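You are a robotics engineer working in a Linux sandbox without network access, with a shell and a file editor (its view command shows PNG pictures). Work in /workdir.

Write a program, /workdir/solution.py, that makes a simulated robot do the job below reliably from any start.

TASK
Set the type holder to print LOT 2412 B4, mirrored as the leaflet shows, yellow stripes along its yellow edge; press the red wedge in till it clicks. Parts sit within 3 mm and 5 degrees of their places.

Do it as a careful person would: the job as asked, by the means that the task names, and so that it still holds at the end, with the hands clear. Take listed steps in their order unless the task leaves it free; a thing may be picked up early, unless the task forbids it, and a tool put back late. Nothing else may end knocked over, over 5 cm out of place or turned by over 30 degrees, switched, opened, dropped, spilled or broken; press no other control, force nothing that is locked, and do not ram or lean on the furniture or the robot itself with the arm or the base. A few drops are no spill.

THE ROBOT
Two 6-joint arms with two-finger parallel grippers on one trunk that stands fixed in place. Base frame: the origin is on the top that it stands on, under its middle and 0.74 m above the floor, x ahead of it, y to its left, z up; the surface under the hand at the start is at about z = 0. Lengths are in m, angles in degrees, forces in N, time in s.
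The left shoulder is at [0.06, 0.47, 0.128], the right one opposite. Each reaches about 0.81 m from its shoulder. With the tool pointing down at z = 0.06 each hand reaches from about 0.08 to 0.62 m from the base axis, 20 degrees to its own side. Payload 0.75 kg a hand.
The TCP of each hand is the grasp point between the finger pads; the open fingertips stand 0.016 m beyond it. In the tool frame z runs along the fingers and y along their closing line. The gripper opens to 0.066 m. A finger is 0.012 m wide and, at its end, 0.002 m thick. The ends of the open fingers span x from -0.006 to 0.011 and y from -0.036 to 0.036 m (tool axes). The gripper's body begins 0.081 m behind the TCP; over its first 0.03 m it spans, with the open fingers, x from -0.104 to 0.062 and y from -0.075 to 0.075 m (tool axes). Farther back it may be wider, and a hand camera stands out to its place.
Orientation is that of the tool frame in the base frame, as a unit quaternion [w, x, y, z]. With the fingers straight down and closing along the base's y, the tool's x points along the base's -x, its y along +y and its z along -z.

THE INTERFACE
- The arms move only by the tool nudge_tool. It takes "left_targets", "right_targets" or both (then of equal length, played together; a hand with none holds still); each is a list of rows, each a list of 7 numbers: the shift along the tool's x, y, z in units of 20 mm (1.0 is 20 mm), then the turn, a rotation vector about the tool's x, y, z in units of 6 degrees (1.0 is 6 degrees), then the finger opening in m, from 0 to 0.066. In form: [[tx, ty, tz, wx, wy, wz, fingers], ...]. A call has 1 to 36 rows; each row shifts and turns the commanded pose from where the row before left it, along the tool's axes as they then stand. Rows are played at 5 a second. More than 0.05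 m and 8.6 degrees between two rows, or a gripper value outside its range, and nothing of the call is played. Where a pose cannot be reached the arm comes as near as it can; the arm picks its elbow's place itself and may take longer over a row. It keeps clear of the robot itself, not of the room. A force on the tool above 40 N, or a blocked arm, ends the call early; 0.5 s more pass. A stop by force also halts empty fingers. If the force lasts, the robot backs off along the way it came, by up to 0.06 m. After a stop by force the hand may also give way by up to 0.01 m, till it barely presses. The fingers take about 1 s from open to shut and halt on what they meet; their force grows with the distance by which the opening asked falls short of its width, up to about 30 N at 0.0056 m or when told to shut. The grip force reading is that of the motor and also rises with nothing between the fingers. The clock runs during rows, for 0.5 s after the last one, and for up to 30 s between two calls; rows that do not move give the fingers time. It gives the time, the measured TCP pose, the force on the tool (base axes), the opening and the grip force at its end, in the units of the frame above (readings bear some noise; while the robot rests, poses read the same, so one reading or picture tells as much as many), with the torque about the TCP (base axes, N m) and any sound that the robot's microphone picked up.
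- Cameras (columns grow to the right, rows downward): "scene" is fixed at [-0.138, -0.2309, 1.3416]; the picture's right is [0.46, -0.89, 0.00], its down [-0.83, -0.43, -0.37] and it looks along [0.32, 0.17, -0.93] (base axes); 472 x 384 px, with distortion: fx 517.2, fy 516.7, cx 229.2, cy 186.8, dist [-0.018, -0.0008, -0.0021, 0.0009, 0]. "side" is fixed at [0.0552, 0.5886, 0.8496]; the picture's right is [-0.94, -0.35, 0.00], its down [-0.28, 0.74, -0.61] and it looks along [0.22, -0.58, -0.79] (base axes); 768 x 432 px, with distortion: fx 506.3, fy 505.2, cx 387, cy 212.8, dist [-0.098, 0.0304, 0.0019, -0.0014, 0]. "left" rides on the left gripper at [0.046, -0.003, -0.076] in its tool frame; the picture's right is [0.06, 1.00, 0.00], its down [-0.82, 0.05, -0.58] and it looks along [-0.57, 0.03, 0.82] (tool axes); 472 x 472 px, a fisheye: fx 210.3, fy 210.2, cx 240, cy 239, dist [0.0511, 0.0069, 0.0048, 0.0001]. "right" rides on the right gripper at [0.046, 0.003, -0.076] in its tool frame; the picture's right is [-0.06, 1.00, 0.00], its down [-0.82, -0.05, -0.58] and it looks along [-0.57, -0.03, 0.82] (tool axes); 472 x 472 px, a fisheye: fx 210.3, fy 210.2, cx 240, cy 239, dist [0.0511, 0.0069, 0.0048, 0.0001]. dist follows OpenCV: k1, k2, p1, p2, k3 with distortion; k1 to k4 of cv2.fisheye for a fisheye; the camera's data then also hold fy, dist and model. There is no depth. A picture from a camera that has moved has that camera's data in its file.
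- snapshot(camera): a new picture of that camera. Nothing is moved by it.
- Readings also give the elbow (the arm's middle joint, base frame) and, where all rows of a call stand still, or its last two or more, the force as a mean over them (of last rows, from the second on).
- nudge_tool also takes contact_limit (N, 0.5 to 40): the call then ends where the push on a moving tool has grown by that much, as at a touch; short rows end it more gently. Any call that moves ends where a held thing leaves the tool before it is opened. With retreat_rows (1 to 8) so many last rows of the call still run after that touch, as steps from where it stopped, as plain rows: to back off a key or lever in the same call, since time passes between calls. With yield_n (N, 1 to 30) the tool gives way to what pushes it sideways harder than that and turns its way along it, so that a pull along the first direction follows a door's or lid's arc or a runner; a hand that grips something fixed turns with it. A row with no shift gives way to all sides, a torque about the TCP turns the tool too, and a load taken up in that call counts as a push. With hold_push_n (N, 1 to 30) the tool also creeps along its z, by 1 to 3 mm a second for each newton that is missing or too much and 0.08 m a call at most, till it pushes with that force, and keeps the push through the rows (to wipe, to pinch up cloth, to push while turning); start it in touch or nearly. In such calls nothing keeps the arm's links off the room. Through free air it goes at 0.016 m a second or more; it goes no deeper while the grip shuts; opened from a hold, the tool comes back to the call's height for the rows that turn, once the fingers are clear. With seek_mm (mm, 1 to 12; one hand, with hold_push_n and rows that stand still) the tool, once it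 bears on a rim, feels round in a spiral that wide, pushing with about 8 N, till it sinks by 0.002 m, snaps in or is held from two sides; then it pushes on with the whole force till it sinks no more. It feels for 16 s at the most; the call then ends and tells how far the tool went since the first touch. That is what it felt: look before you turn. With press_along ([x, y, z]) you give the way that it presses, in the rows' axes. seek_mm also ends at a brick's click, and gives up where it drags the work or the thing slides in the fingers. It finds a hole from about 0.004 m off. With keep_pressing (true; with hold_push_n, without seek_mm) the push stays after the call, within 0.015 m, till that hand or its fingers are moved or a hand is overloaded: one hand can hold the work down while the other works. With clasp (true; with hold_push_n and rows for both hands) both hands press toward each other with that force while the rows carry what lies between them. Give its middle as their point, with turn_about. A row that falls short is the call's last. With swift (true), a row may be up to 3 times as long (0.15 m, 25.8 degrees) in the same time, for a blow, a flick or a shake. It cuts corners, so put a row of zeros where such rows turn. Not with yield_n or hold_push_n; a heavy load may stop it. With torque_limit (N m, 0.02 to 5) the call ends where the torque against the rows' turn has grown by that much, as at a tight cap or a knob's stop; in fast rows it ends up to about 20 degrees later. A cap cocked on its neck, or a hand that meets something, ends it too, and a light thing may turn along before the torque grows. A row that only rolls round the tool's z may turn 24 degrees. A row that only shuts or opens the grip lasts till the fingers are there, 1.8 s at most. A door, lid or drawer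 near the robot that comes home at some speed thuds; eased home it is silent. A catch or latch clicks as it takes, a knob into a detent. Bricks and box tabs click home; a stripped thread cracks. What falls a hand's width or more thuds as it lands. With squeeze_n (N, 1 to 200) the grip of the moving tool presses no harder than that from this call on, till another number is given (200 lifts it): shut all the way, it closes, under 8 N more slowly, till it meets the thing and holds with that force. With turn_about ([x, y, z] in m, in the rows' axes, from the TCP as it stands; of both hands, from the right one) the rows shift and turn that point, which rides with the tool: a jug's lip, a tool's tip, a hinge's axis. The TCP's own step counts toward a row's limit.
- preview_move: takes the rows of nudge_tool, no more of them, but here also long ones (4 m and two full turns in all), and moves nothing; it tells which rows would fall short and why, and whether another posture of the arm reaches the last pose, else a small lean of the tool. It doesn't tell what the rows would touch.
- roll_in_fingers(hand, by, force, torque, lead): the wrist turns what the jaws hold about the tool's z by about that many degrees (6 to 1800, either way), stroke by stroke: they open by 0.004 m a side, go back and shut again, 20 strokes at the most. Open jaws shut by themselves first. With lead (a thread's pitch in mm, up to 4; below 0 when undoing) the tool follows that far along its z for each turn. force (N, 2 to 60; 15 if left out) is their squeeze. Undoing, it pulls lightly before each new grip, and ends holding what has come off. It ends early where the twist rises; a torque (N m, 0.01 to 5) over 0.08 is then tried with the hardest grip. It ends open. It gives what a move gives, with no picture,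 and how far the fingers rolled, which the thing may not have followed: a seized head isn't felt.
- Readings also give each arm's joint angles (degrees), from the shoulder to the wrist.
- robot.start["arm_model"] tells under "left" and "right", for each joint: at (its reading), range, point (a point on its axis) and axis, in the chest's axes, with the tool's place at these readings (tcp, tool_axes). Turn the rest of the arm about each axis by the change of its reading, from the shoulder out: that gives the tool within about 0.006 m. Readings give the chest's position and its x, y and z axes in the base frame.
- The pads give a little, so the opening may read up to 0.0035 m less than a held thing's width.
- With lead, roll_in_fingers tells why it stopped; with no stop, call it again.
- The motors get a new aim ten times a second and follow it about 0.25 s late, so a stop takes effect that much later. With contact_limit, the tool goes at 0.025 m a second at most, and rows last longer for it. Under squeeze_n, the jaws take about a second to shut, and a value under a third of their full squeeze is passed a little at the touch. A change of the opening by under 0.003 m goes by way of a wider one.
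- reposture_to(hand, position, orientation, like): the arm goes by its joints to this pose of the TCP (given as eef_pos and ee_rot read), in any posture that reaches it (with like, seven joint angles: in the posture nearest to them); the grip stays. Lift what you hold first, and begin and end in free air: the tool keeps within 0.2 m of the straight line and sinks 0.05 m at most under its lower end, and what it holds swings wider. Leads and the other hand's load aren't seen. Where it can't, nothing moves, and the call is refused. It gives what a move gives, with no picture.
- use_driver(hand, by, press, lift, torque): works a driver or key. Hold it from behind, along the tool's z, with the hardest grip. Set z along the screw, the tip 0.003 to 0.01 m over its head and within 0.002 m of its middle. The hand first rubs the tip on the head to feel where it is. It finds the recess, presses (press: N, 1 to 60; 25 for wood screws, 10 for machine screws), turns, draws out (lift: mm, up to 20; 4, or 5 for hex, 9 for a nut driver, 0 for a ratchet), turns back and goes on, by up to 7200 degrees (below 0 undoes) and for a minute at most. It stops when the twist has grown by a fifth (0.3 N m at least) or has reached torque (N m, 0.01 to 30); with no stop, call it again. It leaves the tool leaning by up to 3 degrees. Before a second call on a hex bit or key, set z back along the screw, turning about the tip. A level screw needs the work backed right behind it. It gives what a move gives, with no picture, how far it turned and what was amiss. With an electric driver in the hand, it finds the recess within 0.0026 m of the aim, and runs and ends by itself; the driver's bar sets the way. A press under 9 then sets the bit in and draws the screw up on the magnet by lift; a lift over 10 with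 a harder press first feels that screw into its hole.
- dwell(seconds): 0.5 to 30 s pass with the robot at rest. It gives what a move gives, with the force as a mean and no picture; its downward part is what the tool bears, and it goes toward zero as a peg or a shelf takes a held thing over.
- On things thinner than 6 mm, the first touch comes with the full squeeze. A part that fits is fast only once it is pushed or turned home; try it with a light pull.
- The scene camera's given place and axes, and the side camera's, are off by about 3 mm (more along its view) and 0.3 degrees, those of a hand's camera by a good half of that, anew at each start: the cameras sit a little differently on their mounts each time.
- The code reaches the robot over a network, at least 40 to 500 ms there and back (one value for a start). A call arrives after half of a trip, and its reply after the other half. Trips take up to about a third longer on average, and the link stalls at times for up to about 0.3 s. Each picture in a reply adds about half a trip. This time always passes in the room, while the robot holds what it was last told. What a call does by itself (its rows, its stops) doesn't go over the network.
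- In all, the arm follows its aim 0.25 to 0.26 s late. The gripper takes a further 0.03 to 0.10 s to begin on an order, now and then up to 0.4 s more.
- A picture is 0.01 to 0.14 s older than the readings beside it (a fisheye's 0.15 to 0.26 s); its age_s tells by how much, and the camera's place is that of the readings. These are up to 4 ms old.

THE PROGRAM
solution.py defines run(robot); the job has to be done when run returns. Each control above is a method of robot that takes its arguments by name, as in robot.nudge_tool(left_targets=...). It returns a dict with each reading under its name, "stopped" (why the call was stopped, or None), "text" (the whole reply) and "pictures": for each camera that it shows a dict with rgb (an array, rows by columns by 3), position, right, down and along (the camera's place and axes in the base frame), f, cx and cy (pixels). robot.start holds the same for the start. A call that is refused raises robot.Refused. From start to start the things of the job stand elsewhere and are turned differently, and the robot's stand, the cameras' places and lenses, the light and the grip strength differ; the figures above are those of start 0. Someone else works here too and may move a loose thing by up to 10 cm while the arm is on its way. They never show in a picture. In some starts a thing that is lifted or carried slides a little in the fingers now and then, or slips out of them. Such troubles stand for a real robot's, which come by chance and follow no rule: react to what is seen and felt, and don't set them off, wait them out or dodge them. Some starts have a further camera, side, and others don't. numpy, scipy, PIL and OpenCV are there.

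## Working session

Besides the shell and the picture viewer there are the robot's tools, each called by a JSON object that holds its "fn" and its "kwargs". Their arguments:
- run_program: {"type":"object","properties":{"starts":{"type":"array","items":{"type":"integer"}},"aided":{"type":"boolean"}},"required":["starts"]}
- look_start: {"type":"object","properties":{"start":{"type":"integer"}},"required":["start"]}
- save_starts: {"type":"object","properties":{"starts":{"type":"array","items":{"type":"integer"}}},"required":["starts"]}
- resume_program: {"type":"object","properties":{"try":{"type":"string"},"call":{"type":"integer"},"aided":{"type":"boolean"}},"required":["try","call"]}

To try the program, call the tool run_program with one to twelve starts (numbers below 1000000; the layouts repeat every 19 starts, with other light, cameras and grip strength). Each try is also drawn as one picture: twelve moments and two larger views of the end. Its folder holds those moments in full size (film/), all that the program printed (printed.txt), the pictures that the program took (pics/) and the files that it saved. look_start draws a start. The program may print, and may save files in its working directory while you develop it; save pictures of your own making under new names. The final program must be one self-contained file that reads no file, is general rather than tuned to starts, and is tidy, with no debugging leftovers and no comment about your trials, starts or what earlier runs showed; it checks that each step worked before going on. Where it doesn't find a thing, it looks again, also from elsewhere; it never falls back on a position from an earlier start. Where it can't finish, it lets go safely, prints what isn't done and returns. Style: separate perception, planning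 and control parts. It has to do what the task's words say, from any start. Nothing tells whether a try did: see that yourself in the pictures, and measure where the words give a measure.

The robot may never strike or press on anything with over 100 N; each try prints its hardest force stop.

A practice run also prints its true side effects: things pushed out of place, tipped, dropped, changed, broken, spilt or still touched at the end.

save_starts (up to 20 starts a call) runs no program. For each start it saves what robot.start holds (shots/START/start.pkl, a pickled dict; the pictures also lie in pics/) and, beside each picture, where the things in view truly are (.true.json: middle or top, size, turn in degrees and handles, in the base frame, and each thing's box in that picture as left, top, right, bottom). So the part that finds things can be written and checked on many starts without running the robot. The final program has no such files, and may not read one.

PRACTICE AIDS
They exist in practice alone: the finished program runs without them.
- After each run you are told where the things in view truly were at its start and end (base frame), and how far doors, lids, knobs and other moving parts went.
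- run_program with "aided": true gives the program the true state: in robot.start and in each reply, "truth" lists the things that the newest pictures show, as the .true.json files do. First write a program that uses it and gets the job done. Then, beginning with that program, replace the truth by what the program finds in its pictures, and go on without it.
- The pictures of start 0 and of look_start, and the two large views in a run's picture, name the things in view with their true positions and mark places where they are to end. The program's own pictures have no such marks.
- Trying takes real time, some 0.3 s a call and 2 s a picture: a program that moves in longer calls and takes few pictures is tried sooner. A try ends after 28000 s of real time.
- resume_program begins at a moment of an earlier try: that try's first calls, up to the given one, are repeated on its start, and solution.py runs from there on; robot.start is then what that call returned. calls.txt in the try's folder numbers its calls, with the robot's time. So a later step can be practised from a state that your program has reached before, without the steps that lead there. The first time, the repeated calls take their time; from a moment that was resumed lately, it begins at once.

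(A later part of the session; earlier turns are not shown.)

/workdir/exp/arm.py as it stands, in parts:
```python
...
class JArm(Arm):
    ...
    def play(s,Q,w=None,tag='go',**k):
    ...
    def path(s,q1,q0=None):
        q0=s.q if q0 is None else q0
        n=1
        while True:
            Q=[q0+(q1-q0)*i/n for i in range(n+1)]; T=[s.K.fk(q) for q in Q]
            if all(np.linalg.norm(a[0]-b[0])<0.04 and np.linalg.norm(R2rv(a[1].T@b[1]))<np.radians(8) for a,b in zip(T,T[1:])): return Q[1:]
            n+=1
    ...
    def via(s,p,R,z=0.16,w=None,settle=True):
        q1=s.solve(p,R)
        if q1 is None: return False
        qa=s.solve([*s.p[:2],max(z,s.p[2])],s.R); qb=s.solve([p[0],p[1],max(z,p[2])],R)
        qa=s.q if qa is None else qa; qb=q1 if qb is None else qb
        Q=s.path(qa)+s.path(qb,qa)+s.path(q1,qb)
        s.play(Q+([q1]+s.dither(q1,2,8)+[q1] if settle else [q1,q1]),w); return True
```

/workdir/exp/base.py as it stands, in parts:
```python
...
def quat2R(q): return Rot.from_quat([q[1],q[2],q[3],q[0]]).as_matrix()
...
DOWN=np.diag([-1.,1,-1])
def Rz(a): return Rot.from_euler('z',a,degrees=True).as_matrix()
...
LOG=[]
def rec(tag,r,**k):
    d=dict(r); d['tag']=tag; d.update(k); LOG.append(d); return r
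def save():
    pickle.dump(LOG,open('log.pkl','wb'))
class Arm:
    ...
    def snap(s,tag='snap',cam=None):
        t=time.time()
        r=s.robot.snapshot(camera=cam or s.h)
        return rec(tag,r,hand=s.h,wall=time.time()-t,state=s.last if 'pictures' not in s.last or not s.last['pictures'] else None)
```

```bash
cd /workdir; head -8 runs/004_start0/printed.txt; python3 - <<'E'
import sys; sys.path.insert(0,'exp')
from arm import *
L=pickle.load(open('runs/004_start0/log.pkl','rb')); K=Kin(L[0],'right')
for r in L[1:]:
    if r.get('hand')=='right' and 'cmd_p' in r:
        q=np.radians(r['right_joint angles'])[IDX]
        qm=K.ik(np.array(r['right_eef_pos']),quat2R(r['right_ee_rot']),q); qc=r['qc']
        print(r['tag'],r['t'],'c-m',np.degrees(qc-qm),'F',r['right_ft_force'],r['right_ft_torque'], K.jac(q).T@np.r_[r['right_ft_force'],r['right_ft_torque']])
print(L[5]['text'])
E
```

```text
none 7.8 e [ -1.5  -1.2 -12.1] c-m [-0.22 -1.4  -0.12  0.27 -0.23 -0.39] None
none 10.5 e [1.6 1.4 6.3] c-m [-0.    0.64  0.21  0.27  0.27 -0.28] None
none 13.2 e [-0.1  1.  -6.6] c-m [-0.21 -1.22  0.66  0.37 -0.54  0.17] None
none 15.9 e [ 0.2 -1.9 -1.3] c-m [ 0.21  0.21 -0.6  -0.21  0.29 -0.1 ] None
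a1n6 19.5 e [  0.3  -0.1 -10.4] c-m [-0.04 -1.35  0.13  0.2  -0.07 -0.08] None
a1n6 23.2 e [0.8 1.2 0.2] c-m [-0.06 -0.21  0.38  0.21 -0.07 -0.21] None
a1n6 26.9 e [ 0.6  0.  -9.3] c-m [-0.17 -1.32  0.3   0.56 -0.24 -0.17] None
a1n6 30.6 e [-0.5  0.1  0.8] c-m [-0.12  0.01  0.14  0.15 -0.21 -0.27] None
go 5.2 c-m [ 0.06  0.57  0.16  0.13 -0.17  0.03] F [0.9, 0.4, 1.5] [-0.03, 0.07, 0.0] [-0.31 -0.65 -0.57 -0.08 -0.09  0.  ]
none 7.8 c-m [-0.22 -1.4  -0.12  0.27 -0.23 -0.39] F [1.0, 0.7, -0.6] [-0.05, 0.04, -0.05] [-0.35  0.32 -0.04 -0.1  -0.15  0.05]
none 10.5 c-m [-0.    0.64  0.21  0.27  0.27 -0.28] F [-0.2, 0.5, 0.5] [0.08, -0.07, -0.03] [ 0.15 -0.34 -0.35  0.05 -0.18  0.03]
none 13.2 c-m [-0.21 -1.22  0.66  0.37 -0.54  0.17] F [0.7, 3.9, 1.3] [-0.07, 0.05, 0.03] [ 0.47 -0.58 -1.3   0.19 -0.68 -0.03]
none 15.9 c-m [ 0.21  0.21 -0.6  -0.21  0.29 -0.1 ] F [-1.3, -2.5, -1.5] [0.09, -0.02, -0.01] [0.07 0.64 1.08 0.05 0.47 0.01]
a1n6 19.5 c-m [-0.04 -1.35  0.13  0.2  -0.07 -0.08] F [0.2, 2.9, 0.0] [0.0, 0.01, -0.03] [ 0.44 -0.05 -0.72  0.21 -0.54  0.03]
a1n6 23.2 c-m [-0.06 -0.21  0.38  0.21 -0.07 -0.21] F [0.4, 1.7, 1.7] [-0.05, -0.02, 0.0] [ 0.15 -0.78 -0.91  0.02 -0.31 -0.  ]
a1n6 26.9 c-m [-0.17 -1.32  0.3   0.56 -0.24 -0.17] F [0.7, 2.6, -0.1] [-0.03, -0.05, -0.01] [ 0.18  0.01 -0.66  0.02 -0.52  0.01]
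a1n6 30.6 c-m [-0.12  0.01  0.14  0.15 -0.21 -0.27] F [-0.3, -1.2, -0.4] [0.03, 0.03, -0.03] [-0.13  0.18  0.42  0.    0.23  0.03]
a2n8 34.7 c-m [-0.05 -1.12  0.07  0.1  -0.04 -0.08] F [1.3, 2.4, -1.0] [-0.04, 0.06, -0.01] [-0.11  0.49 -0.37 -0.   -0.49  0.01]
a2n8 38.7 c-m [ 0.03 -0.49  0.02  0.13 -0.1   0.01] F [0.0, 0.4, -0.6] [-0.05, 0.05, 0.0] [ 0.08  0.34  0.15  0.06 -0.01 -0.  ]
a2n8 42.8 c-m [-0.05 -1.37  0.44  0.15 -0.26  0.15] F [1.3, 3.1, 0.1] [-0.03, 0.04, 0.0] [ 0.03 -0.06 -0.87  0.04 -0.63 -0.  ]
a2n8 46.9 c-m [ 0.07 -0.49  0.27  0.04 -0.15  0.06] F [-1.6, -1.1, -0.9] [0.08, -0.01, 0.04] [ 0.52  0.36  0.61  0.21  0.25 -0.04]
a3n10 51.4 c-m [-0.08 -1.1   0.62  0.38 -0.35 -0.04] F [1.2, 0.3, 0.5] [0.05, -0.08, 0.01] [-0.45 -0.32 -0.42 -0.25 -0.23 -0.01]
a3n10 55.9 c-m [-0.05 -0.89  0.39  0.22 -0.28  0.02] F [0.0, -0.2, -1.2] [0.04, 0.02, 0.01] [-0.03  0.54  0.37  0.02  0.   -0.01]
a3n10 60.4 c-m [ 0.03 -1.09  0.44  0.15 -0.54  0.  ] F [0.0, -1.5, -1.1] [0.07, 0.02, -0.02] [-0.31  0.48  0.62 -0.07  0.21  0.02]
a3n10 64.8 c-m [-0.   -0.92  0.64  0.27 -0.6  -0.05] F [0.7, 0.5, 0.2] [0.01, 0.04, 0.0] [-0.21 -0.1  -0.24 -0.05 -0.14 -0.  ]
a2n14 70.1 c-m [ 0.03 -1.21  0.38  0.09 -0.5  -0.1 ] F [0.2, -1.4, -1.6] [0.06, 0.01, -0.02] [-0.37  0.72  0.73 -0.11  0.18  0.02]
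a2n14 75.4 c-m [ 0.03 -0.67  0.4   0.18 -0.41 -0.12] F [-0.2, -0.4, -0.1] [-0.02, 0.02, -0.01] [-0.    0.08  0.17  0.02  0.12  0.01]
a2n14 80.7 c-m [ 0.02 -1.29  0.72  0.21 -0.47  0.1 ] F [1.2, 3.0, 0.8] [-0.07, 0.1, 0.0] [ 0.06 -0.32 -0.97  0.08 -0.54 -0.  ]
a2n14 86.0 c-m [-0.03 -0.92  0.95  0.33 -0.76  0.02] F [0.7, 0.3, -0.3] [-0.06, 0.09, 0.01] [-0.23  0.23  0.03 -0.05 -0.02 -0.01]
a1.5n8h2 91.7 c-m [-0.03 -1.12  0.77  0.27 -0.54 -0.08] F [0.2, -0.3, -1.2] [0.07, -0.02, 0.02] [-0.12  0.5   0.33 -0.05 -0.04 -0.02]
a1.5n8h2 97.3 c-m [-0.06 -0.87  1.02  0.33 -0.88 -0.13] F [-0.6, 0.5, 0.2] [-0.03, -0.04, -0.02] [ 0.33 -0.09 -0.1   0.1  -0.03  0.02]
a1.5n8h2 103.0 c-m [-0.06 -0.95  0.97  0.22 -0.81 -0.33] F [0.3, 0.8, 0.2] [-0.02, 0.05, 0.01] [ 0.03 -0.07 -0.24  0.04 -0.13 -0.01]
a1.5n8h2 108.7 c-m [ 0.06 -0.99  0.84  0.02 -0.47 -0.06] F [-0.1, 0.9, 0.9] [0.0, 0.02, -0.02] [ 0.2  -0.43 -0.46  0.11 -0.15  0.02]
a1n6h3 116.0 c-m [-0.03 -0.93  0.85  0.23 -0.44 -0.19] F [1.9, 2.0, 0.3] [-0.05, 0.04, -0.04] [-0.48 -0.11 -0.7  -0.16 -0.46  0.04]
a1n6h3 123.3 c-m [-0.02 -1.06  0.98  0.33 -0.65 -0.19] F [0.3, 1.0, -0.1] [-0.03, 0.04, 0.0] [ 0.06  0.08 -0.2   0.05 -0.16 -0.  ]
a1n6h3 130.6 c-m [ 0.07 -1.11  1.    0.22 -0.67  0.02] F [-0.7, -0.5, 0.0] [0.0, 0.01, -0.03] [0.18 0.01 0.2  0.1  0.15 0.03]
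a1n6h3 137.9 c-m [ 0.09 -1.13  1.25  0.18 -0.79  0.05] F [-0.4, 0.1, -0.8] [-0.01, 0.04, 0.05] [ 0.24  0.4   0.28  0.1   0.04 -0.05]
a1n6h3 144.2 c-m [ 0.06 -1.98 -0.29 -0.    0.02 -0.05] F [2.6, 2.9, -0.7] [-0.04, 0.08, 0.0] [-0.56  0.3  -0.73 -0.18 -0.68 -0.  ]
a1n6h3 149.5 c-m [ 0.06 -1.28 -0.22 -0.03 -0.14 -0.17] F [-0.8, -1.4, -1.2] [0.07, -0.05, 0.0] [0.08 0.51 0.69 0.01 0.23 0.  ]
a1n6h3 154.8 c-m [ 0.01 -2.04 -0.06 -0.11 -0.2  -0.08] F [0.0, 0.2, -0.5] [0.04, -0.08, 0.05] [ 0.09  0.16  0.02 -0.05 -0.11 -0.05]
a1n6h3 160.1 c-m [ 0.02 -1.16 -0.39 -0.03 -0.08  0.02] F [-0.4, -1.3, -0.4] [-0.09, 0.05, -0.02] [-0.09  0.32  0.58 -0.02  0.37  0.02]
t: 13.2
left_eef_pos: [0.2506, 0.4191, 0.1986]
left_ee_rot: [-0.004, -0.001, 1.0, -0.003]
left_ft_force: [1.5, -0.7, 0.9]
left_mean force: [1.49, -0.74, 0.3]
left_ft_torque: [0.04, 0.07, -0.01]
left_width: 0.0661
left_finger_force: 0.1
left_joint angles: [14.3, -30.5, 0.0, 124.0, 0.6, 86.9, 14.4]
left_elbow: [-0.038, 0.495, 0.4169]
right_eef_pos: [0.2499, -0.039, 0.1134]
right_ee_rot: [-0.001, -0.004, 1.0, -0.01]
right_ft_force: [0.7, 3.9, 1.3]
right_mean force: [1.79, 4.15, 0.23]
right_ft_torque: [-0.07, 0.05, 0.03]
right_width: 0.0661
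right_finger_force: 0.0
right_joint angles: [66.4, 25.1, 0.0, 76.7, -0.3, 79.3, 65.9]
right_elbow: [0.1329, -0.304, 0.3742]
right joints allow a turn about the tool's z of: [100.0, -240.0]
chest position: [0.0001, -0.0001, 0.1278]
chest axes: [[1.0, 0.0, 0.0], [0.0, 1.0, 0.0], [0.0, 0.0, 1.0]]
```

```bash
cd /workdir; cat > solution.py <<'E'
import sys; sys.path.insert(0,'/workdir/exp')
from arm import *
def run(robot):
    rec('start',robot.start)
    A=JArm(robot,'right'); B=JArm(robot,'left')
    rng=np.random.default_rng(1)
    truth=robot.start['truth']
    def shot(X,p,R,tag):
        if X.via(p,R,z=0.13,settle=False):
            r=X.snap(tag); LOG[-1]['state']={k:v for k,v in X.last.items() if k not in('pictures','truth')}; LOG[-1]['qc']=X.q.copy(); return True
        return False
    def safe(p,R):
        pts=np.array([p+R@np.array(v) for v in ([-.11,0,-.09],[-.13,0,-.17],[.07,0,-.09],[0,.08,-.09],[0,-.08,-.09],[0,0,0],[0,0,-.2])])
        lead=0.43+0.15*(-0.056-pts[:,1])+0.4*pts[:,2]
        near=(pts[:,1]<0.2)&(pts[:,0]>lead-0.02)
        return not near.any() and np.hypot(pts[:,0],pts[:,1]).min()>0.08 and pts[:5,2].min()>0.07 and np.hypot(pts[:,0]-0.06,abs(pts[:,1])-0.47).min()>0.12
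    for X,Y in ((A,B),(B,A)):
        Y.via([0.27,-Y.sg*0.45,0.2],DOWN,settle=False)
        n=0
        while n<26:
            p=np.array([rng.uniform(0.12,0.42),-X.sg*rng.uniform(-0.1,0.36),rng.uniform(0.10,0.24)])
            R=Rot.from_rotvec(np.radians([*rng.uniform(-14,14,2),0])).as_matrix()@Rz(rng.uniform(-180,180))@DOWN
            if safe(p,R) and safe(np.r_[p[:2],max(p[2],.13)],R) and p[0]<0.34+0.3*max(0,abs(p[1])-0.25) and shot(X,p,R,'rand'): n+=1
        for t in truth:
            c=np.array(t['centre'])
            if max(t['size'])>0.05 or c[1]*X.sg>0.01: continue
            k=0
            for yaw in (t['yaw']+90,t['yaw']-90,t['yaw'],t['yaw']+180):
                R=Rz(yaw)@DOWN; p=np.r_[c[:2],c[2]+0.055]-R[:,0]*0.03
                if k<2 and safe(p,R) and shot(X,p,R,'close '+t['name']): k+=1
        h=[t for t in LOG[-1]['truth'] if t['name']=='type holder'][0]; c=np.array(h['centre'])-[0.036,0,0]
        for yaw,dy,z in ((0,0.07,.06),(0,-0.07,.06),(90,-0.05,.05),(-90,0.05,.05),(90,0.07,.06),(-90,-0.07,.06),(180,0.06,0.06),(170,-0.06,0.06)):
            R=Rz(yaw)@DOWN; p=np.r_[c[0],c[1]+dy,z]
            if safe(p,R): shot(X,p,R,'holder')
        X.via([0.27,-X.sg*0.45,0.2],DOWN,settle=False)
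        for w in (0.04,0.028,0.016,0.0,0.066):
            X.play([X.q]*6,w); X.snap('fingers'); LOG[-1]['state']={k:v for k,v in X.last.items() if k not in('pictures','truth')}
    A.snap('scene','scene')
    save()
E
```

```text
(no output)
```

{"fn": "run_program", "kwargs": {"starts": [0], "aided": true}}

```text
start 0: the program ran to its end; ended at 587 s after 214 calls; force stops 0; side effects: none; picture: runs/005_start0/film.png
truly, at the start (base frame, m): type holder middle [0.285, -0.04, 0.011], turned -90.0 degrees; letter l type middle [0.034, -0.108, 0.011], turned 39.0 degrees; letter o type middle [0.032, 0.159, 0.011], turned 46.0 degrees; letter t type middle [0.493, 0.275, 0.011], turned -134.0 degrees; brass space middle [0.107, 0.139, 0.009], turned 82.0 degrees; figure two type middle [0.335, -0.19, 0.011], turned -111.0 degrees; figure four type middle [0.182, -0.097, 0.011], turned 58.0 degrees; figure one type middle [0.426, 0.372, 0.011], turned -110.0 degrees; figure two type middle [0.162, 0.0, 0.011], turned 155.0 degrees; brass space middle [0.445, 0.22, 0.009], turned 109.0 degrees; letter b type middle [0.143, 0.08, 0.011], turned -50.0 degrees; figure four type middle [0.378, 0.021, 0.011], turned 142.0 degrees; lock wedge middle [0.3, -0.325, 0.018], turned -104.0 degrees; figure seven type middle [0.293, 0.195, 0.016], turned -90.0 degrees; type case middle [0.262, 0.215, 0.005], turned -90.0 degrees; figure eight type middle [0.231, 0.155, 0.016], turned -90.0 degrees
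truly, at the end (base frame, m): type holder middle [0.285, -0.04, 0.011], turned -90.0 degrees; letter l type middle [0.034, -0.108, 0.011], turned 39.0 degrees; letter o type middle [0.032, 0.159, 0.011], turned 46.0 degrees; letter t type middle [0.493, 0.275, 0.011], turned -134.0 degrees; brass space middle [0.107, 0.139, 0.009], turned 82.0 degrees; figure two type middle [0.335, -0.19, 0.011], turned -111.0 degrees; figure four type middle [0.182, -0.097, 0.011], turned 58.0 degrees; figure one type middle [0.426, 0.372, 0.011], turned -110.0 degrees; figure two type middle [0.162, 0.0, 0.011], turned 155.0 degrees; brass space middle [0.445, 0.22, 0.009], turned 109.0 degrees; letter b type middle [0.143, 0.08, 0.011], turned -50.0 degrees; figure four type middle [0.378, 0.021, 0.011], turned 142.0 degrees; lock wedge middle [0.3, -0.325, 0.018], turned -104.0 degrees; figure five type middle [0.223, -0.357, 0.016], turned -85.0 degrees; type case middle [0.253, -0.335, 0.005], turned -85.0 degrees; figure three type middle [0.217, -0.277, 0.016], turned -85.0 degrees
```

```bash
cd /workdir; ls -la --time-style=full-iso runs/005_start0 | head -12; ls -l --time-style=full-iso runs/005_start0/pics | awk '{print $7,$9}' | grep png | sed -n '1p;5,12p;$p'; tail -3 runs/005_start0/calls.txt; cat runs/005_start0/printed.txt | head
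```

```text
total 71320
drwxr-xr-x 4 agent agent     4096 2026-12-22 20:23:54.348270602 +0000 .
drwxr-xr-x 6 agent agent     4096 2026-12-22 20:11:03.704305210 +0000 ..
-rw-r--r-- 1 agent agent     4568 1970-01-01 00:00:00.000000000 +0000 calls.txt
drwxr-xr-x 2 agent agent     4096 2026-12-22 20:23:54.320270603 +0000 film
-rw-r--r-- 1 agent agent  1214828 1970-01-01 00:00:00.000000000 +0000 film.png
-rw-r--r-- 1 agent agent 71777809 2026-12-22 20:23:28.952271742 +0000 log.pkl
drwxr-xr-x 2 agent agent    12288 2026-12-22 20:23:28.770757824 +0000 pics
-rw-r--r-- 1 agent agent        0 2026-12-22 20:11:04.273524167 +0000 printed.txt
-rw-r--r-- 1 agent agent     2321 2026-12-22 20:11:03.709764803 +0000 solution.py
00:00:00.000000000 000_left.png
00:00:00.000000000 004_right.png
00:00:00.000000000 006_right.png
00:00:00.000000000 009_right.png
00:00:00.000000000 011_right.png
00:00:00.000000000 014_right.png
00:00:00.000000000 017_right.png
00:00:00.000000000 019_right.png
00:00:00.000000000 022_right.png
00:00:00.000000000 254_scene.png
212 585.4 s nudge_tool
213 585.8 s snapshot
214 586.3 s snapshot
```

```bash
cd /workdir
python3 - <<'E'
import pickle,cv2,numpy as np
L=pickle.load(open('runs/005_start0/log.pkl','rb'))
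S=[r for r in L if r.get('pictures') and r['tag']!='start']
print([(i,r['tag'][:14]) for i,r in enumerate(S) if r['tag']!='rand'])
def im(i): 
    r=S[i]; return r['pictures'][r['hand']]['rgb'][...,::-1]
idx=[i for i,r in enumerate(S) if r['tag'].startswith('close')]
t=[cv2.putText(cv2.resize(im(i)[70:230,160:320],None,fx=1.6,fy=1.6,interpolation=cv2.INTER_CUBIC),str(i),(3,20),0,.7,(0,0,255),2) for i in idx]
while len(t)%7: t.append(t[0]*0)
cv2.imwrite('v/a.png',np.vstack([np.hstack(t[i:i+7]) for i in range(0,len(t),7)]))
idx=[i for i,r in enumerate(S) if r['tag'] in('holder','fingers')][:12]
t=[cv2.putText(im(i).copy(),str(i),(3,20),0,.7,(0,0,255),2) for i in idx]
cv2.imwrite('v/b.png',np.vstack([np.hstack(t[i:i+4]) for i in range(0,len(t),4)]))
E
```

```text
[(26, 'close figure t'), (27, 'close figure t'), (28, 'close figure f'), (29, 'close figure f'), (30, 'close figure t'), (31, 'close figure t'), (32, 'close lock wed'), (33, 'close lock wed'), (34, 'holder'), (35, 'holder'), (36, 'holder'), (37, 'holder'), (38, 'holder'), (39, 'holder'), (40, 'holder'), (41, 'holder'), (42, 'fingers'), (43, 'fingers'), (44, 'fingers'), (45, 'fingers'), (46, 'fingers'), (73, 'close letter o'), (74, 'close letter o'), (75, 'close letter t'), (76, 'close letter t'), (77, 'close brass sp'), (78, 'close brass sp'), (79, 'close figure o'), (80, 'close figure o'), (81, 'close figure t'), (82, 'close figure t'), (83, 'close brass sp'), (84, 'close letter b'), (85, 'close letter b'), (86, 'close figure f'), (87, 'close figure f'), (88, 'close figure s'), (89, 'close figure s'), (90, 'close figure e'), (91, 'close figure e'), (92, 'holder'), (93, 'holder'), (94, 'holder'), (95, 'holder'), (96, 'fingers'), (97, 'fingers'), (98, 'fingers'), (99, 'fingers'), (100, 'fingers'), (101, 'scene')]
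```

View /workdir/v/a.png

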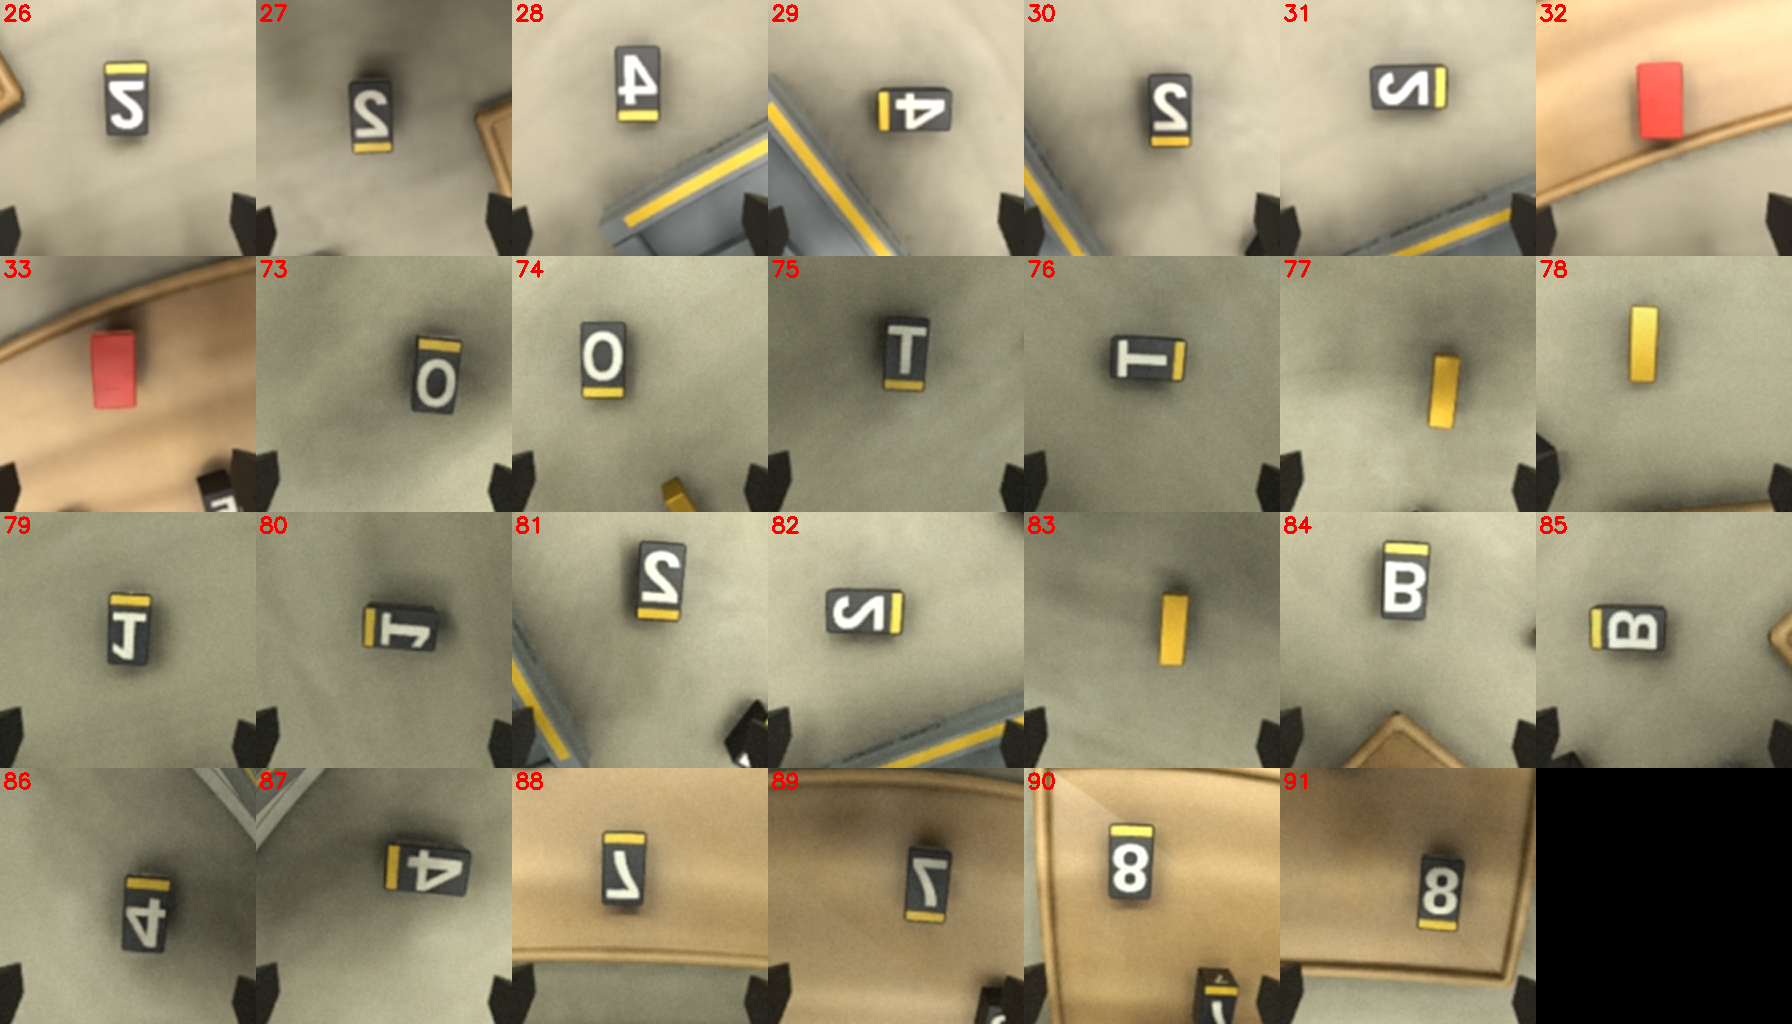

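View /workdir/v/b.png

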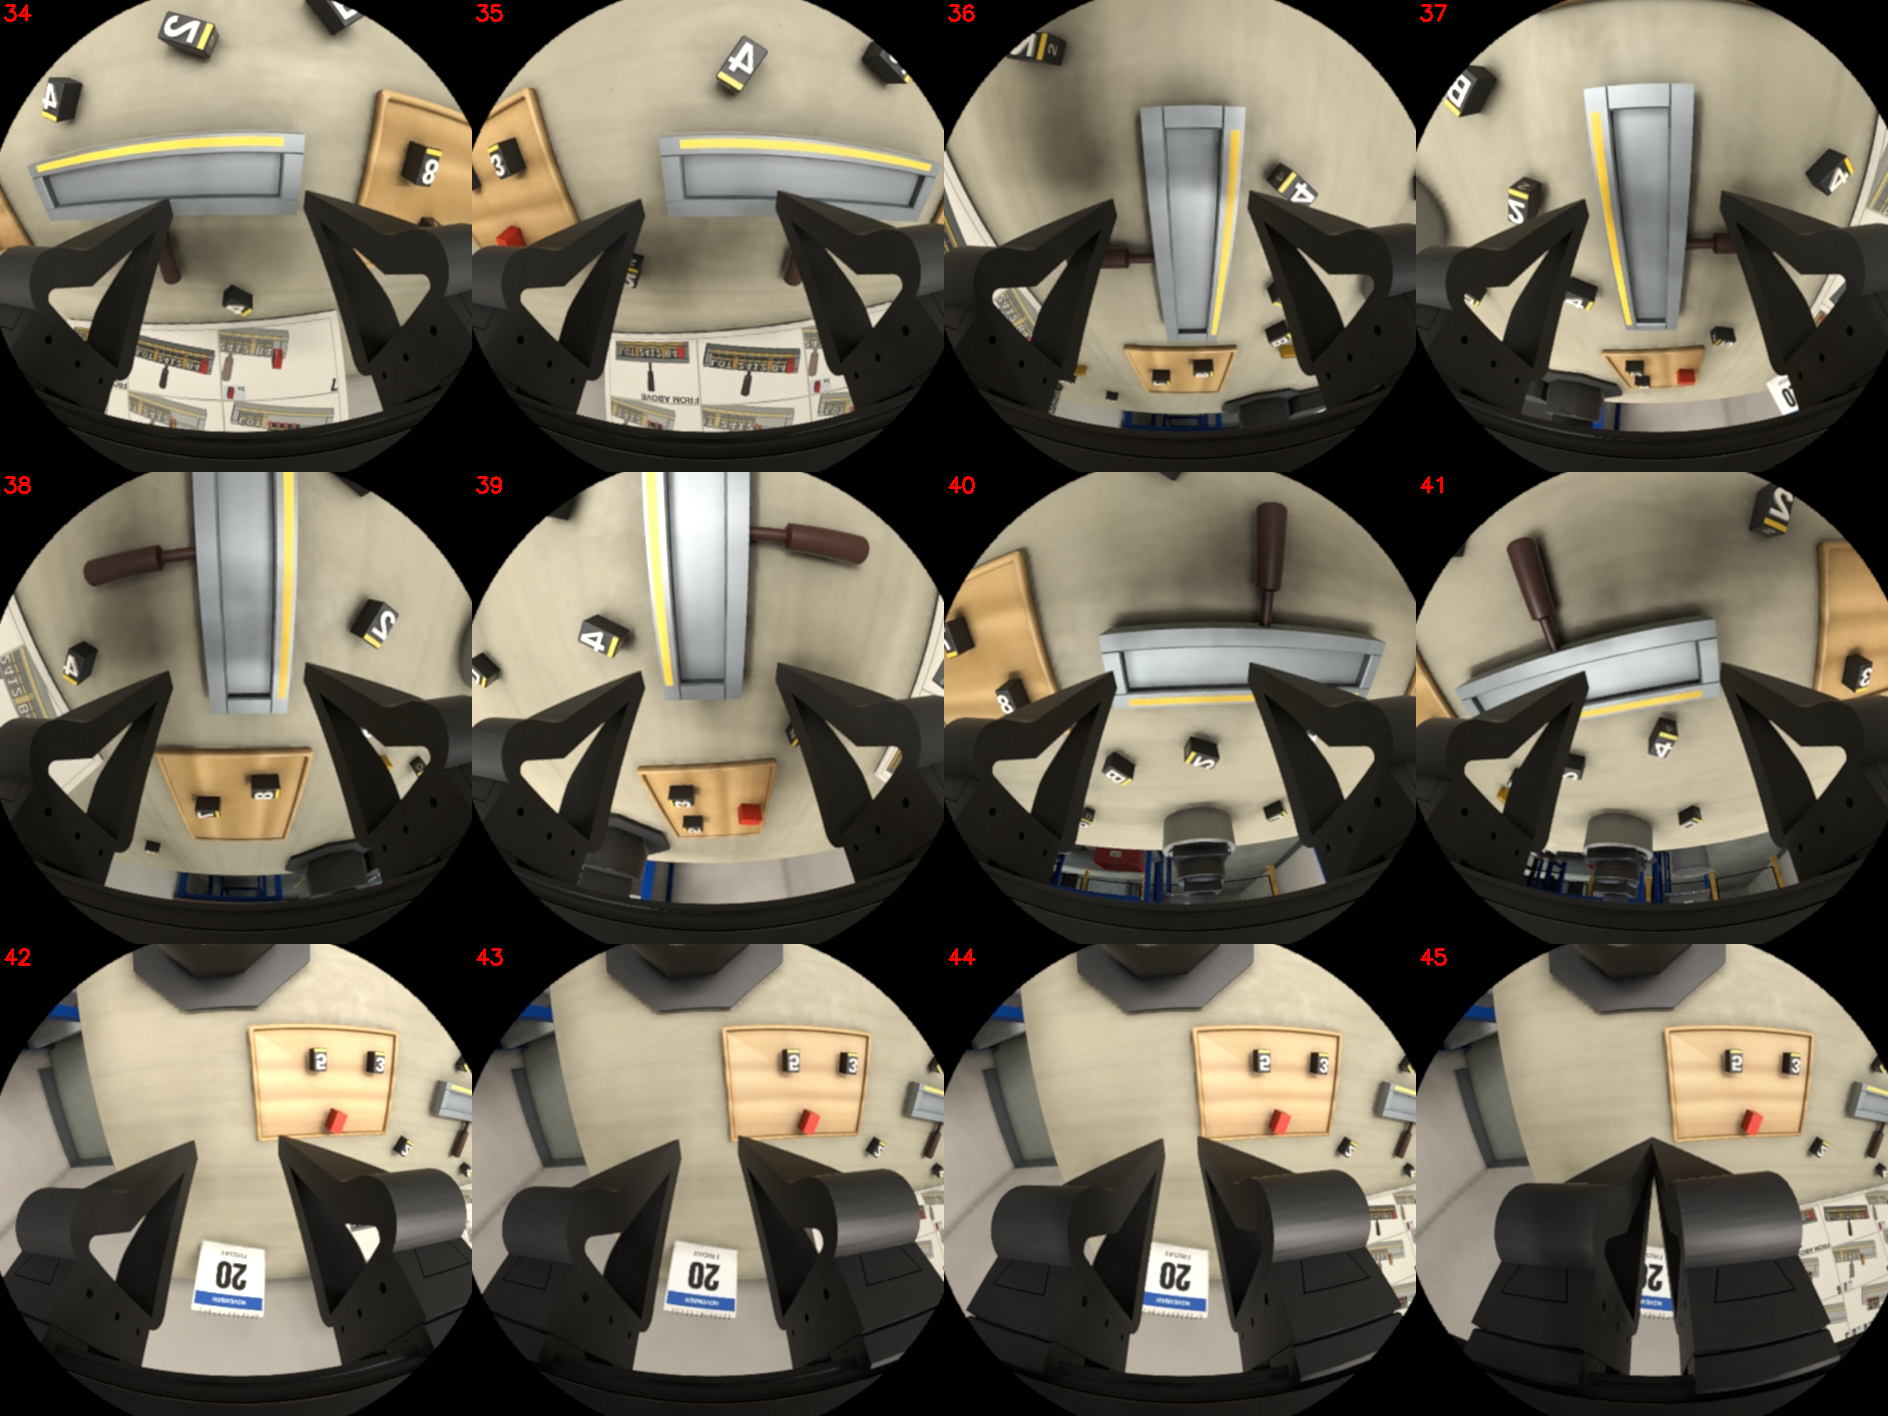

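```bash
cd /workdir; python3 - <<'E'
import pickle,cv2,numpy as np
L=pickle.load(open('runs/005_start0/log.pkl','rb'))
S=[r for r in L if r.get('pictures') and r['tag']!='start']
def im(i): 
    r=S[i]; return r['pictures'][r['hand']]['rgb'][...,::-1]
def crop(i,x0,y0,w,h,k):
    c=cv2.resize(im(i)[y0:y0+h,x0:x0+w],None,fx=k,fy=k,interpolation=cv2.INTER_CUBIC)
    for x in range((x0+9)//10*10,x0+w,10): cv2.putText(c,str(x),(int((x-x0+.5)*k)-12,10),0,.35,(0,0,255),1); cv2.line(c,(int((x-x0+.5)*k),12),(int((x-x0+.5)*k),18),(0,0,255))
    for y in range((y0+9)//10*10,y0+h,10): cv2.putText(c,str(y),(0,int((y-y0+.5)*k)+3),0,.35,(0,0,255),1); cv2.line(c,(24,int((y-y0+.5)*k)),(30,int((y-y0+.5)*k)),(0,0,255))
    return c
a=np.hstack([crop(36,185,95,125,90,5),crop(38,185,160,125,90,5),crop(40,145,140,125,90,5)])
b=np.hstack([crop(36,30,0,125,90,5),crop(35,205,20,125,90,5),crop(34,130,0,125,90,5)])
c=np.hstack([crop(42,280,90,125,90,5),crop(36,110,180,125,90,5),crop(36,280,170,125,90,5)])
cv2.imwrite('v/a.png',np.vstack([a,b,c]))
for i in (42,43,44,45,46): print(S[i]['state']['right_width'])
E
```

```text
0.0399
0.028
0.0161
0.0
0.0661
```

View /workdir/v/a.png

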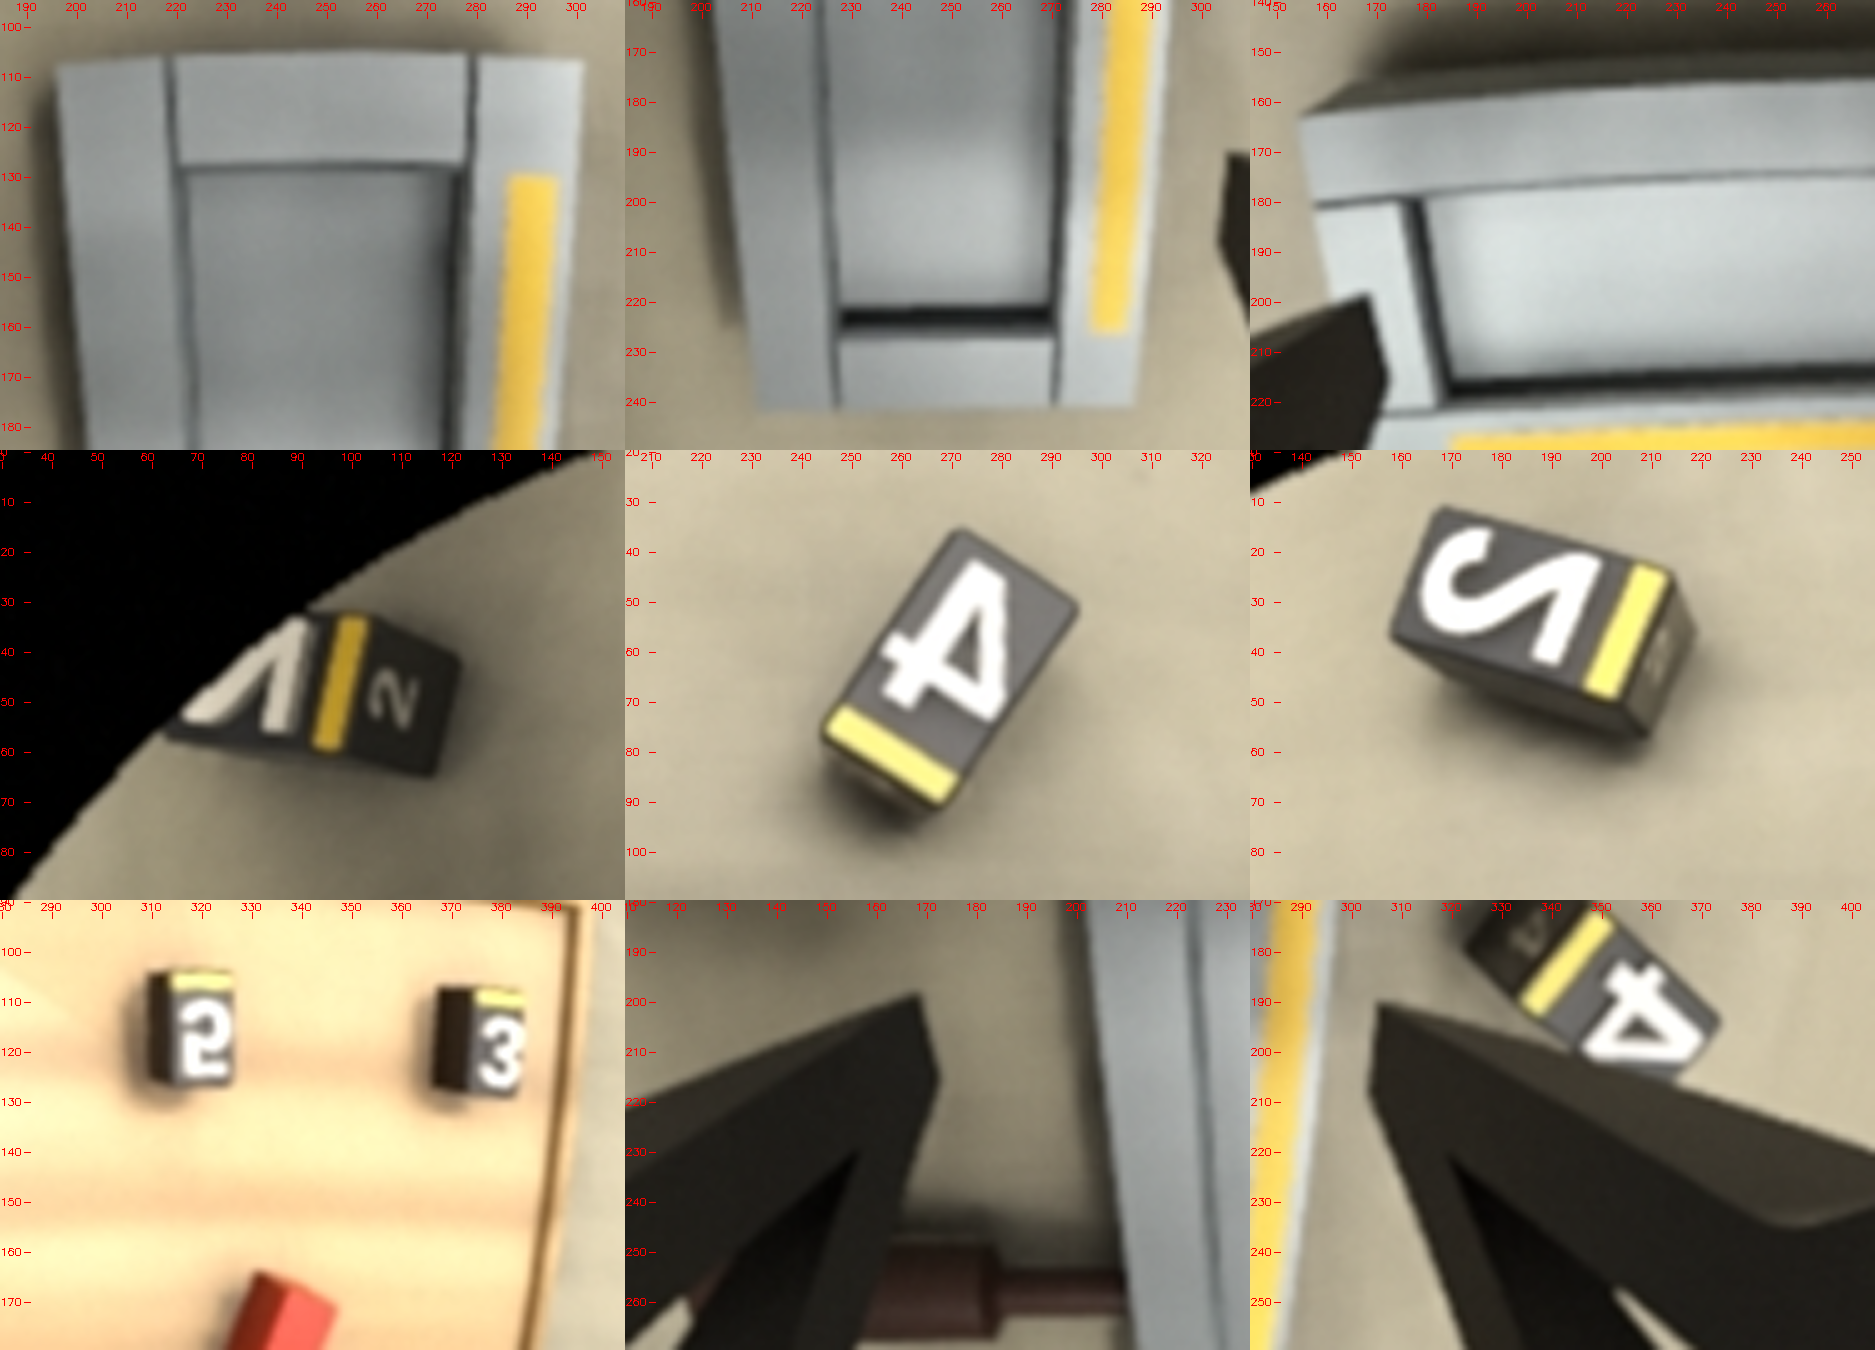

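```bash
cd /workdir; mkdir -p src; cat > src/a_geom.py <<'E'
import itertools
from dataclasses import dataclass, field

import cv2
import numpy as np
from scipy.spatial.transform import Rotation

MM = 1e-3
DEG = np.pi / 180
X, Y, Z = np.eye(3)


# ---------------------------------------------------------------- geometry

def turn(vector):
    """Rotation matrix of a rotation vector."""
    return cv2.Rodrigues(np.asarray(vector, float))[0]


def turn_vector(matrix):
    return Rotation.from_matrix(matrix).as_rotvec()


def frame(rotation=None, position=(0, 0, 0)):
    pose = np.eye(4)
    if rotation is not None:
        pose[:3, :3] = rotation
    pose[:3, 3] = position
    return pose


def flat_frame(x, y, z, yaw):
    return frame(turn(Z * yaw), (x, y, z))


def inverse(pose):
    return frame(pose[:3, :3].T, -pose[:3, :3].T @ pose[:3, 3])


def apply(pose, points):
    return np.asarray(points) @ pose[:3, :3].T + pose[:3, 3]


def stepped(pose, step):
    """The pose shifted (first three numbers) and turned (last three) in its own axes."""
    return pose @ frame(turn(step[3:]), step[:3])


def difference(a, b):
    """The step that leads from pose a to pose b."""
    d = inverse(a) @ b
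    return np.r_[d[:3, 3], turn_vector(d[:3, :3])]


def moved(pose, shift):
    """The pose shifted in the outer axes."""
    return frame(pose[:3, :3], pose[:3, 3] + shift)


def skew(v):
    return np.array([[0, -v[2], v[1]], [v[2], 0, -v[0]], [-v[1], v[0], 0]])


def step_map(pose):
    """Matrix that turns a step of a frame into the step of `pose`, which rides on it."""
    back = pose[:3, :3].T
    return np.block([[back, -back @ skew(pose[:3, 3])], [np.zeros((3, 3)), back]])


def wrap(angle):
    return (angle + np.pi) % (2 * np.pi) - np.pi


def heading(vector):
    return np.arctan2(vector[1], vector[0])


def unit(vector):
    return vector / np.maximum(np.linalg.norm(vector, axis=-1, keepdims=True), 1e-12)


def spread(shift, angle):
    """Covariance of a step, from its deviations in mm and degrees."""
    return np.diag(np.r_[np.ones(3) * shift * MM, np.ones(3) * angle * DEG] ** 2)
E
cat > exp/eng.py <<'E'
exec(open('/workdir/src/a_geom.py').read())
import pickle
LUM=np.array([.3,.5,.2]); YEL=np.array([.5,.5,-1]); RED=np.array([1,-1,0.]); BLUE=np.array([-1,0,1.]); NONE=np.zeros(3)
class Pic:
    def __init__(s,p):
        s.p=p; s.img=cv2.GaussianBlur(p['rgb'].astype(np.float32),(0,0),0.6)
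        s.given=frame(Rotation.from_matrix(np.array([p['right'],p['down'],p['along']]).T).as_matrix(),p['position'])
        s.f=np.array([p['f'],p['fy']]); s.c=np.array([p['cx'],p['cy']]); s.k=p['dist']
    def project(s,P):
        r=np.maximum(np.hypot(P[...,0],P[...,1]),1e-9); t=np.arctan2(r,P[...,2]); q=t*t; k=s.k
        return P[...,:2]*(t*(1+q*(k[0]+q*(k[1]+q*(k[2]+q*k[3]))))/r)[...,None]*s.f+s.c
    def rays(s,uv):
        d=(np.asarray(uv,float)-s.c)/s.f; r=np.maximum(np.linalg.norm(d,axis=-1),1e-9); t=r.copy(); k=s.k
        for _ in range(8):
            q=t*t; t=r/(1+q*(k[0]+q*(k[1]+q*(k[2]+q*k[3]))))
        return np.concatenate([d*(np.sin(t)/r)[...,None],np.cos(t)[...,None]],-1)
    def sample(s,uv,img=None):
        uv=uv.astype(np.float32); return cv2.remap(s.img if img is None else img,uv[...,0],uv[...,1],cv2.INTER_CUBIC)
def load(run):
    L=pickle.load(open(f'/workdir/runs/{run}/log.pkl','rb'))
    return L[0],[r for r in L if r.get('pictures') and r['tag'] not in('start','scene')]
E
python3 - <<'E'
import sys; sys.path.insert(0,'exp')
from eng import *
from base import quat2R
np.set_printoptions(precision=4,suppress=True)
st,S=load('005_start0')
for h in ('right','left'):
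    ims=np.array([r['pictures'][h]['rgb'].max(2) for r in S if r['hand']==h and r['tag']!='fingers'])
    m=np.percentile(ims,85,axis=0); cv2.imwrite(f'v/open_{h}.png',m.astype(np.uint8))
    T=[inverse(frame(quat2R(r['state'][h+'_ee_rot']),r['state'][h+'_eef_pos']))@Pic(r['pictures'][h]).given for r in S if r['hand']==h]
    print(np.mean(T,0),np.std(T,0).max())
    ys,xs=np.nonzero(m[:200]>25); print(np.hypot(xs-240,ys-239).max(),np.hypot(xs-235.5,ys-235.5).max())
a=cv2.imread('v/open_right.png'); 
t=[cv2.resize(np.clip((x/255.)**.6*255,0,255).astype(np.uint8)[170:472],None,fx=2,fy=2,interpolation=cv2.INTER_CUBIC) for x in [S[i]['pictures']['right']['rgb'][...,::-1] for i in (46,42,43,45)]]
for c in t:
    for x in range(0,472,20): cv2.putText(c,str(x),(x*2-8,10),0,.35,(0,0,255),1)
    for y in range(180,472,20): cv2.putText(c,str(y),(0,(y-170)*2+3),0,.35,(0,0,255),1)
cv2.imwrite('v/a.png',np.vstack([np.hstack(t[:2]),np.hstack(t[2:])]))
E
```

```text
[[-0.0581 -0.8166 -0.5743  0.0465]
 [ 0.9983 -0.0475 -0.0336  0.0029]
 [ 0.0002 -0.5752  0.818  -0.0756]
 [ 0.      0.      0.      1.    ]] 0.0014724386977736997
257.18670261115756 259.71234086966297
[[ 0.0613 -0.8164 -0.5743  0.0465]
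 [ 0.9981  0.0502  0.0352 -0.0029]
 [ 0.0001 -0.5754  0.8179 -0.0754]
 [ 0.      0.      0.      1.    ]] 0.0015101572737869098
256.82678987987214 259.2923060948782
```

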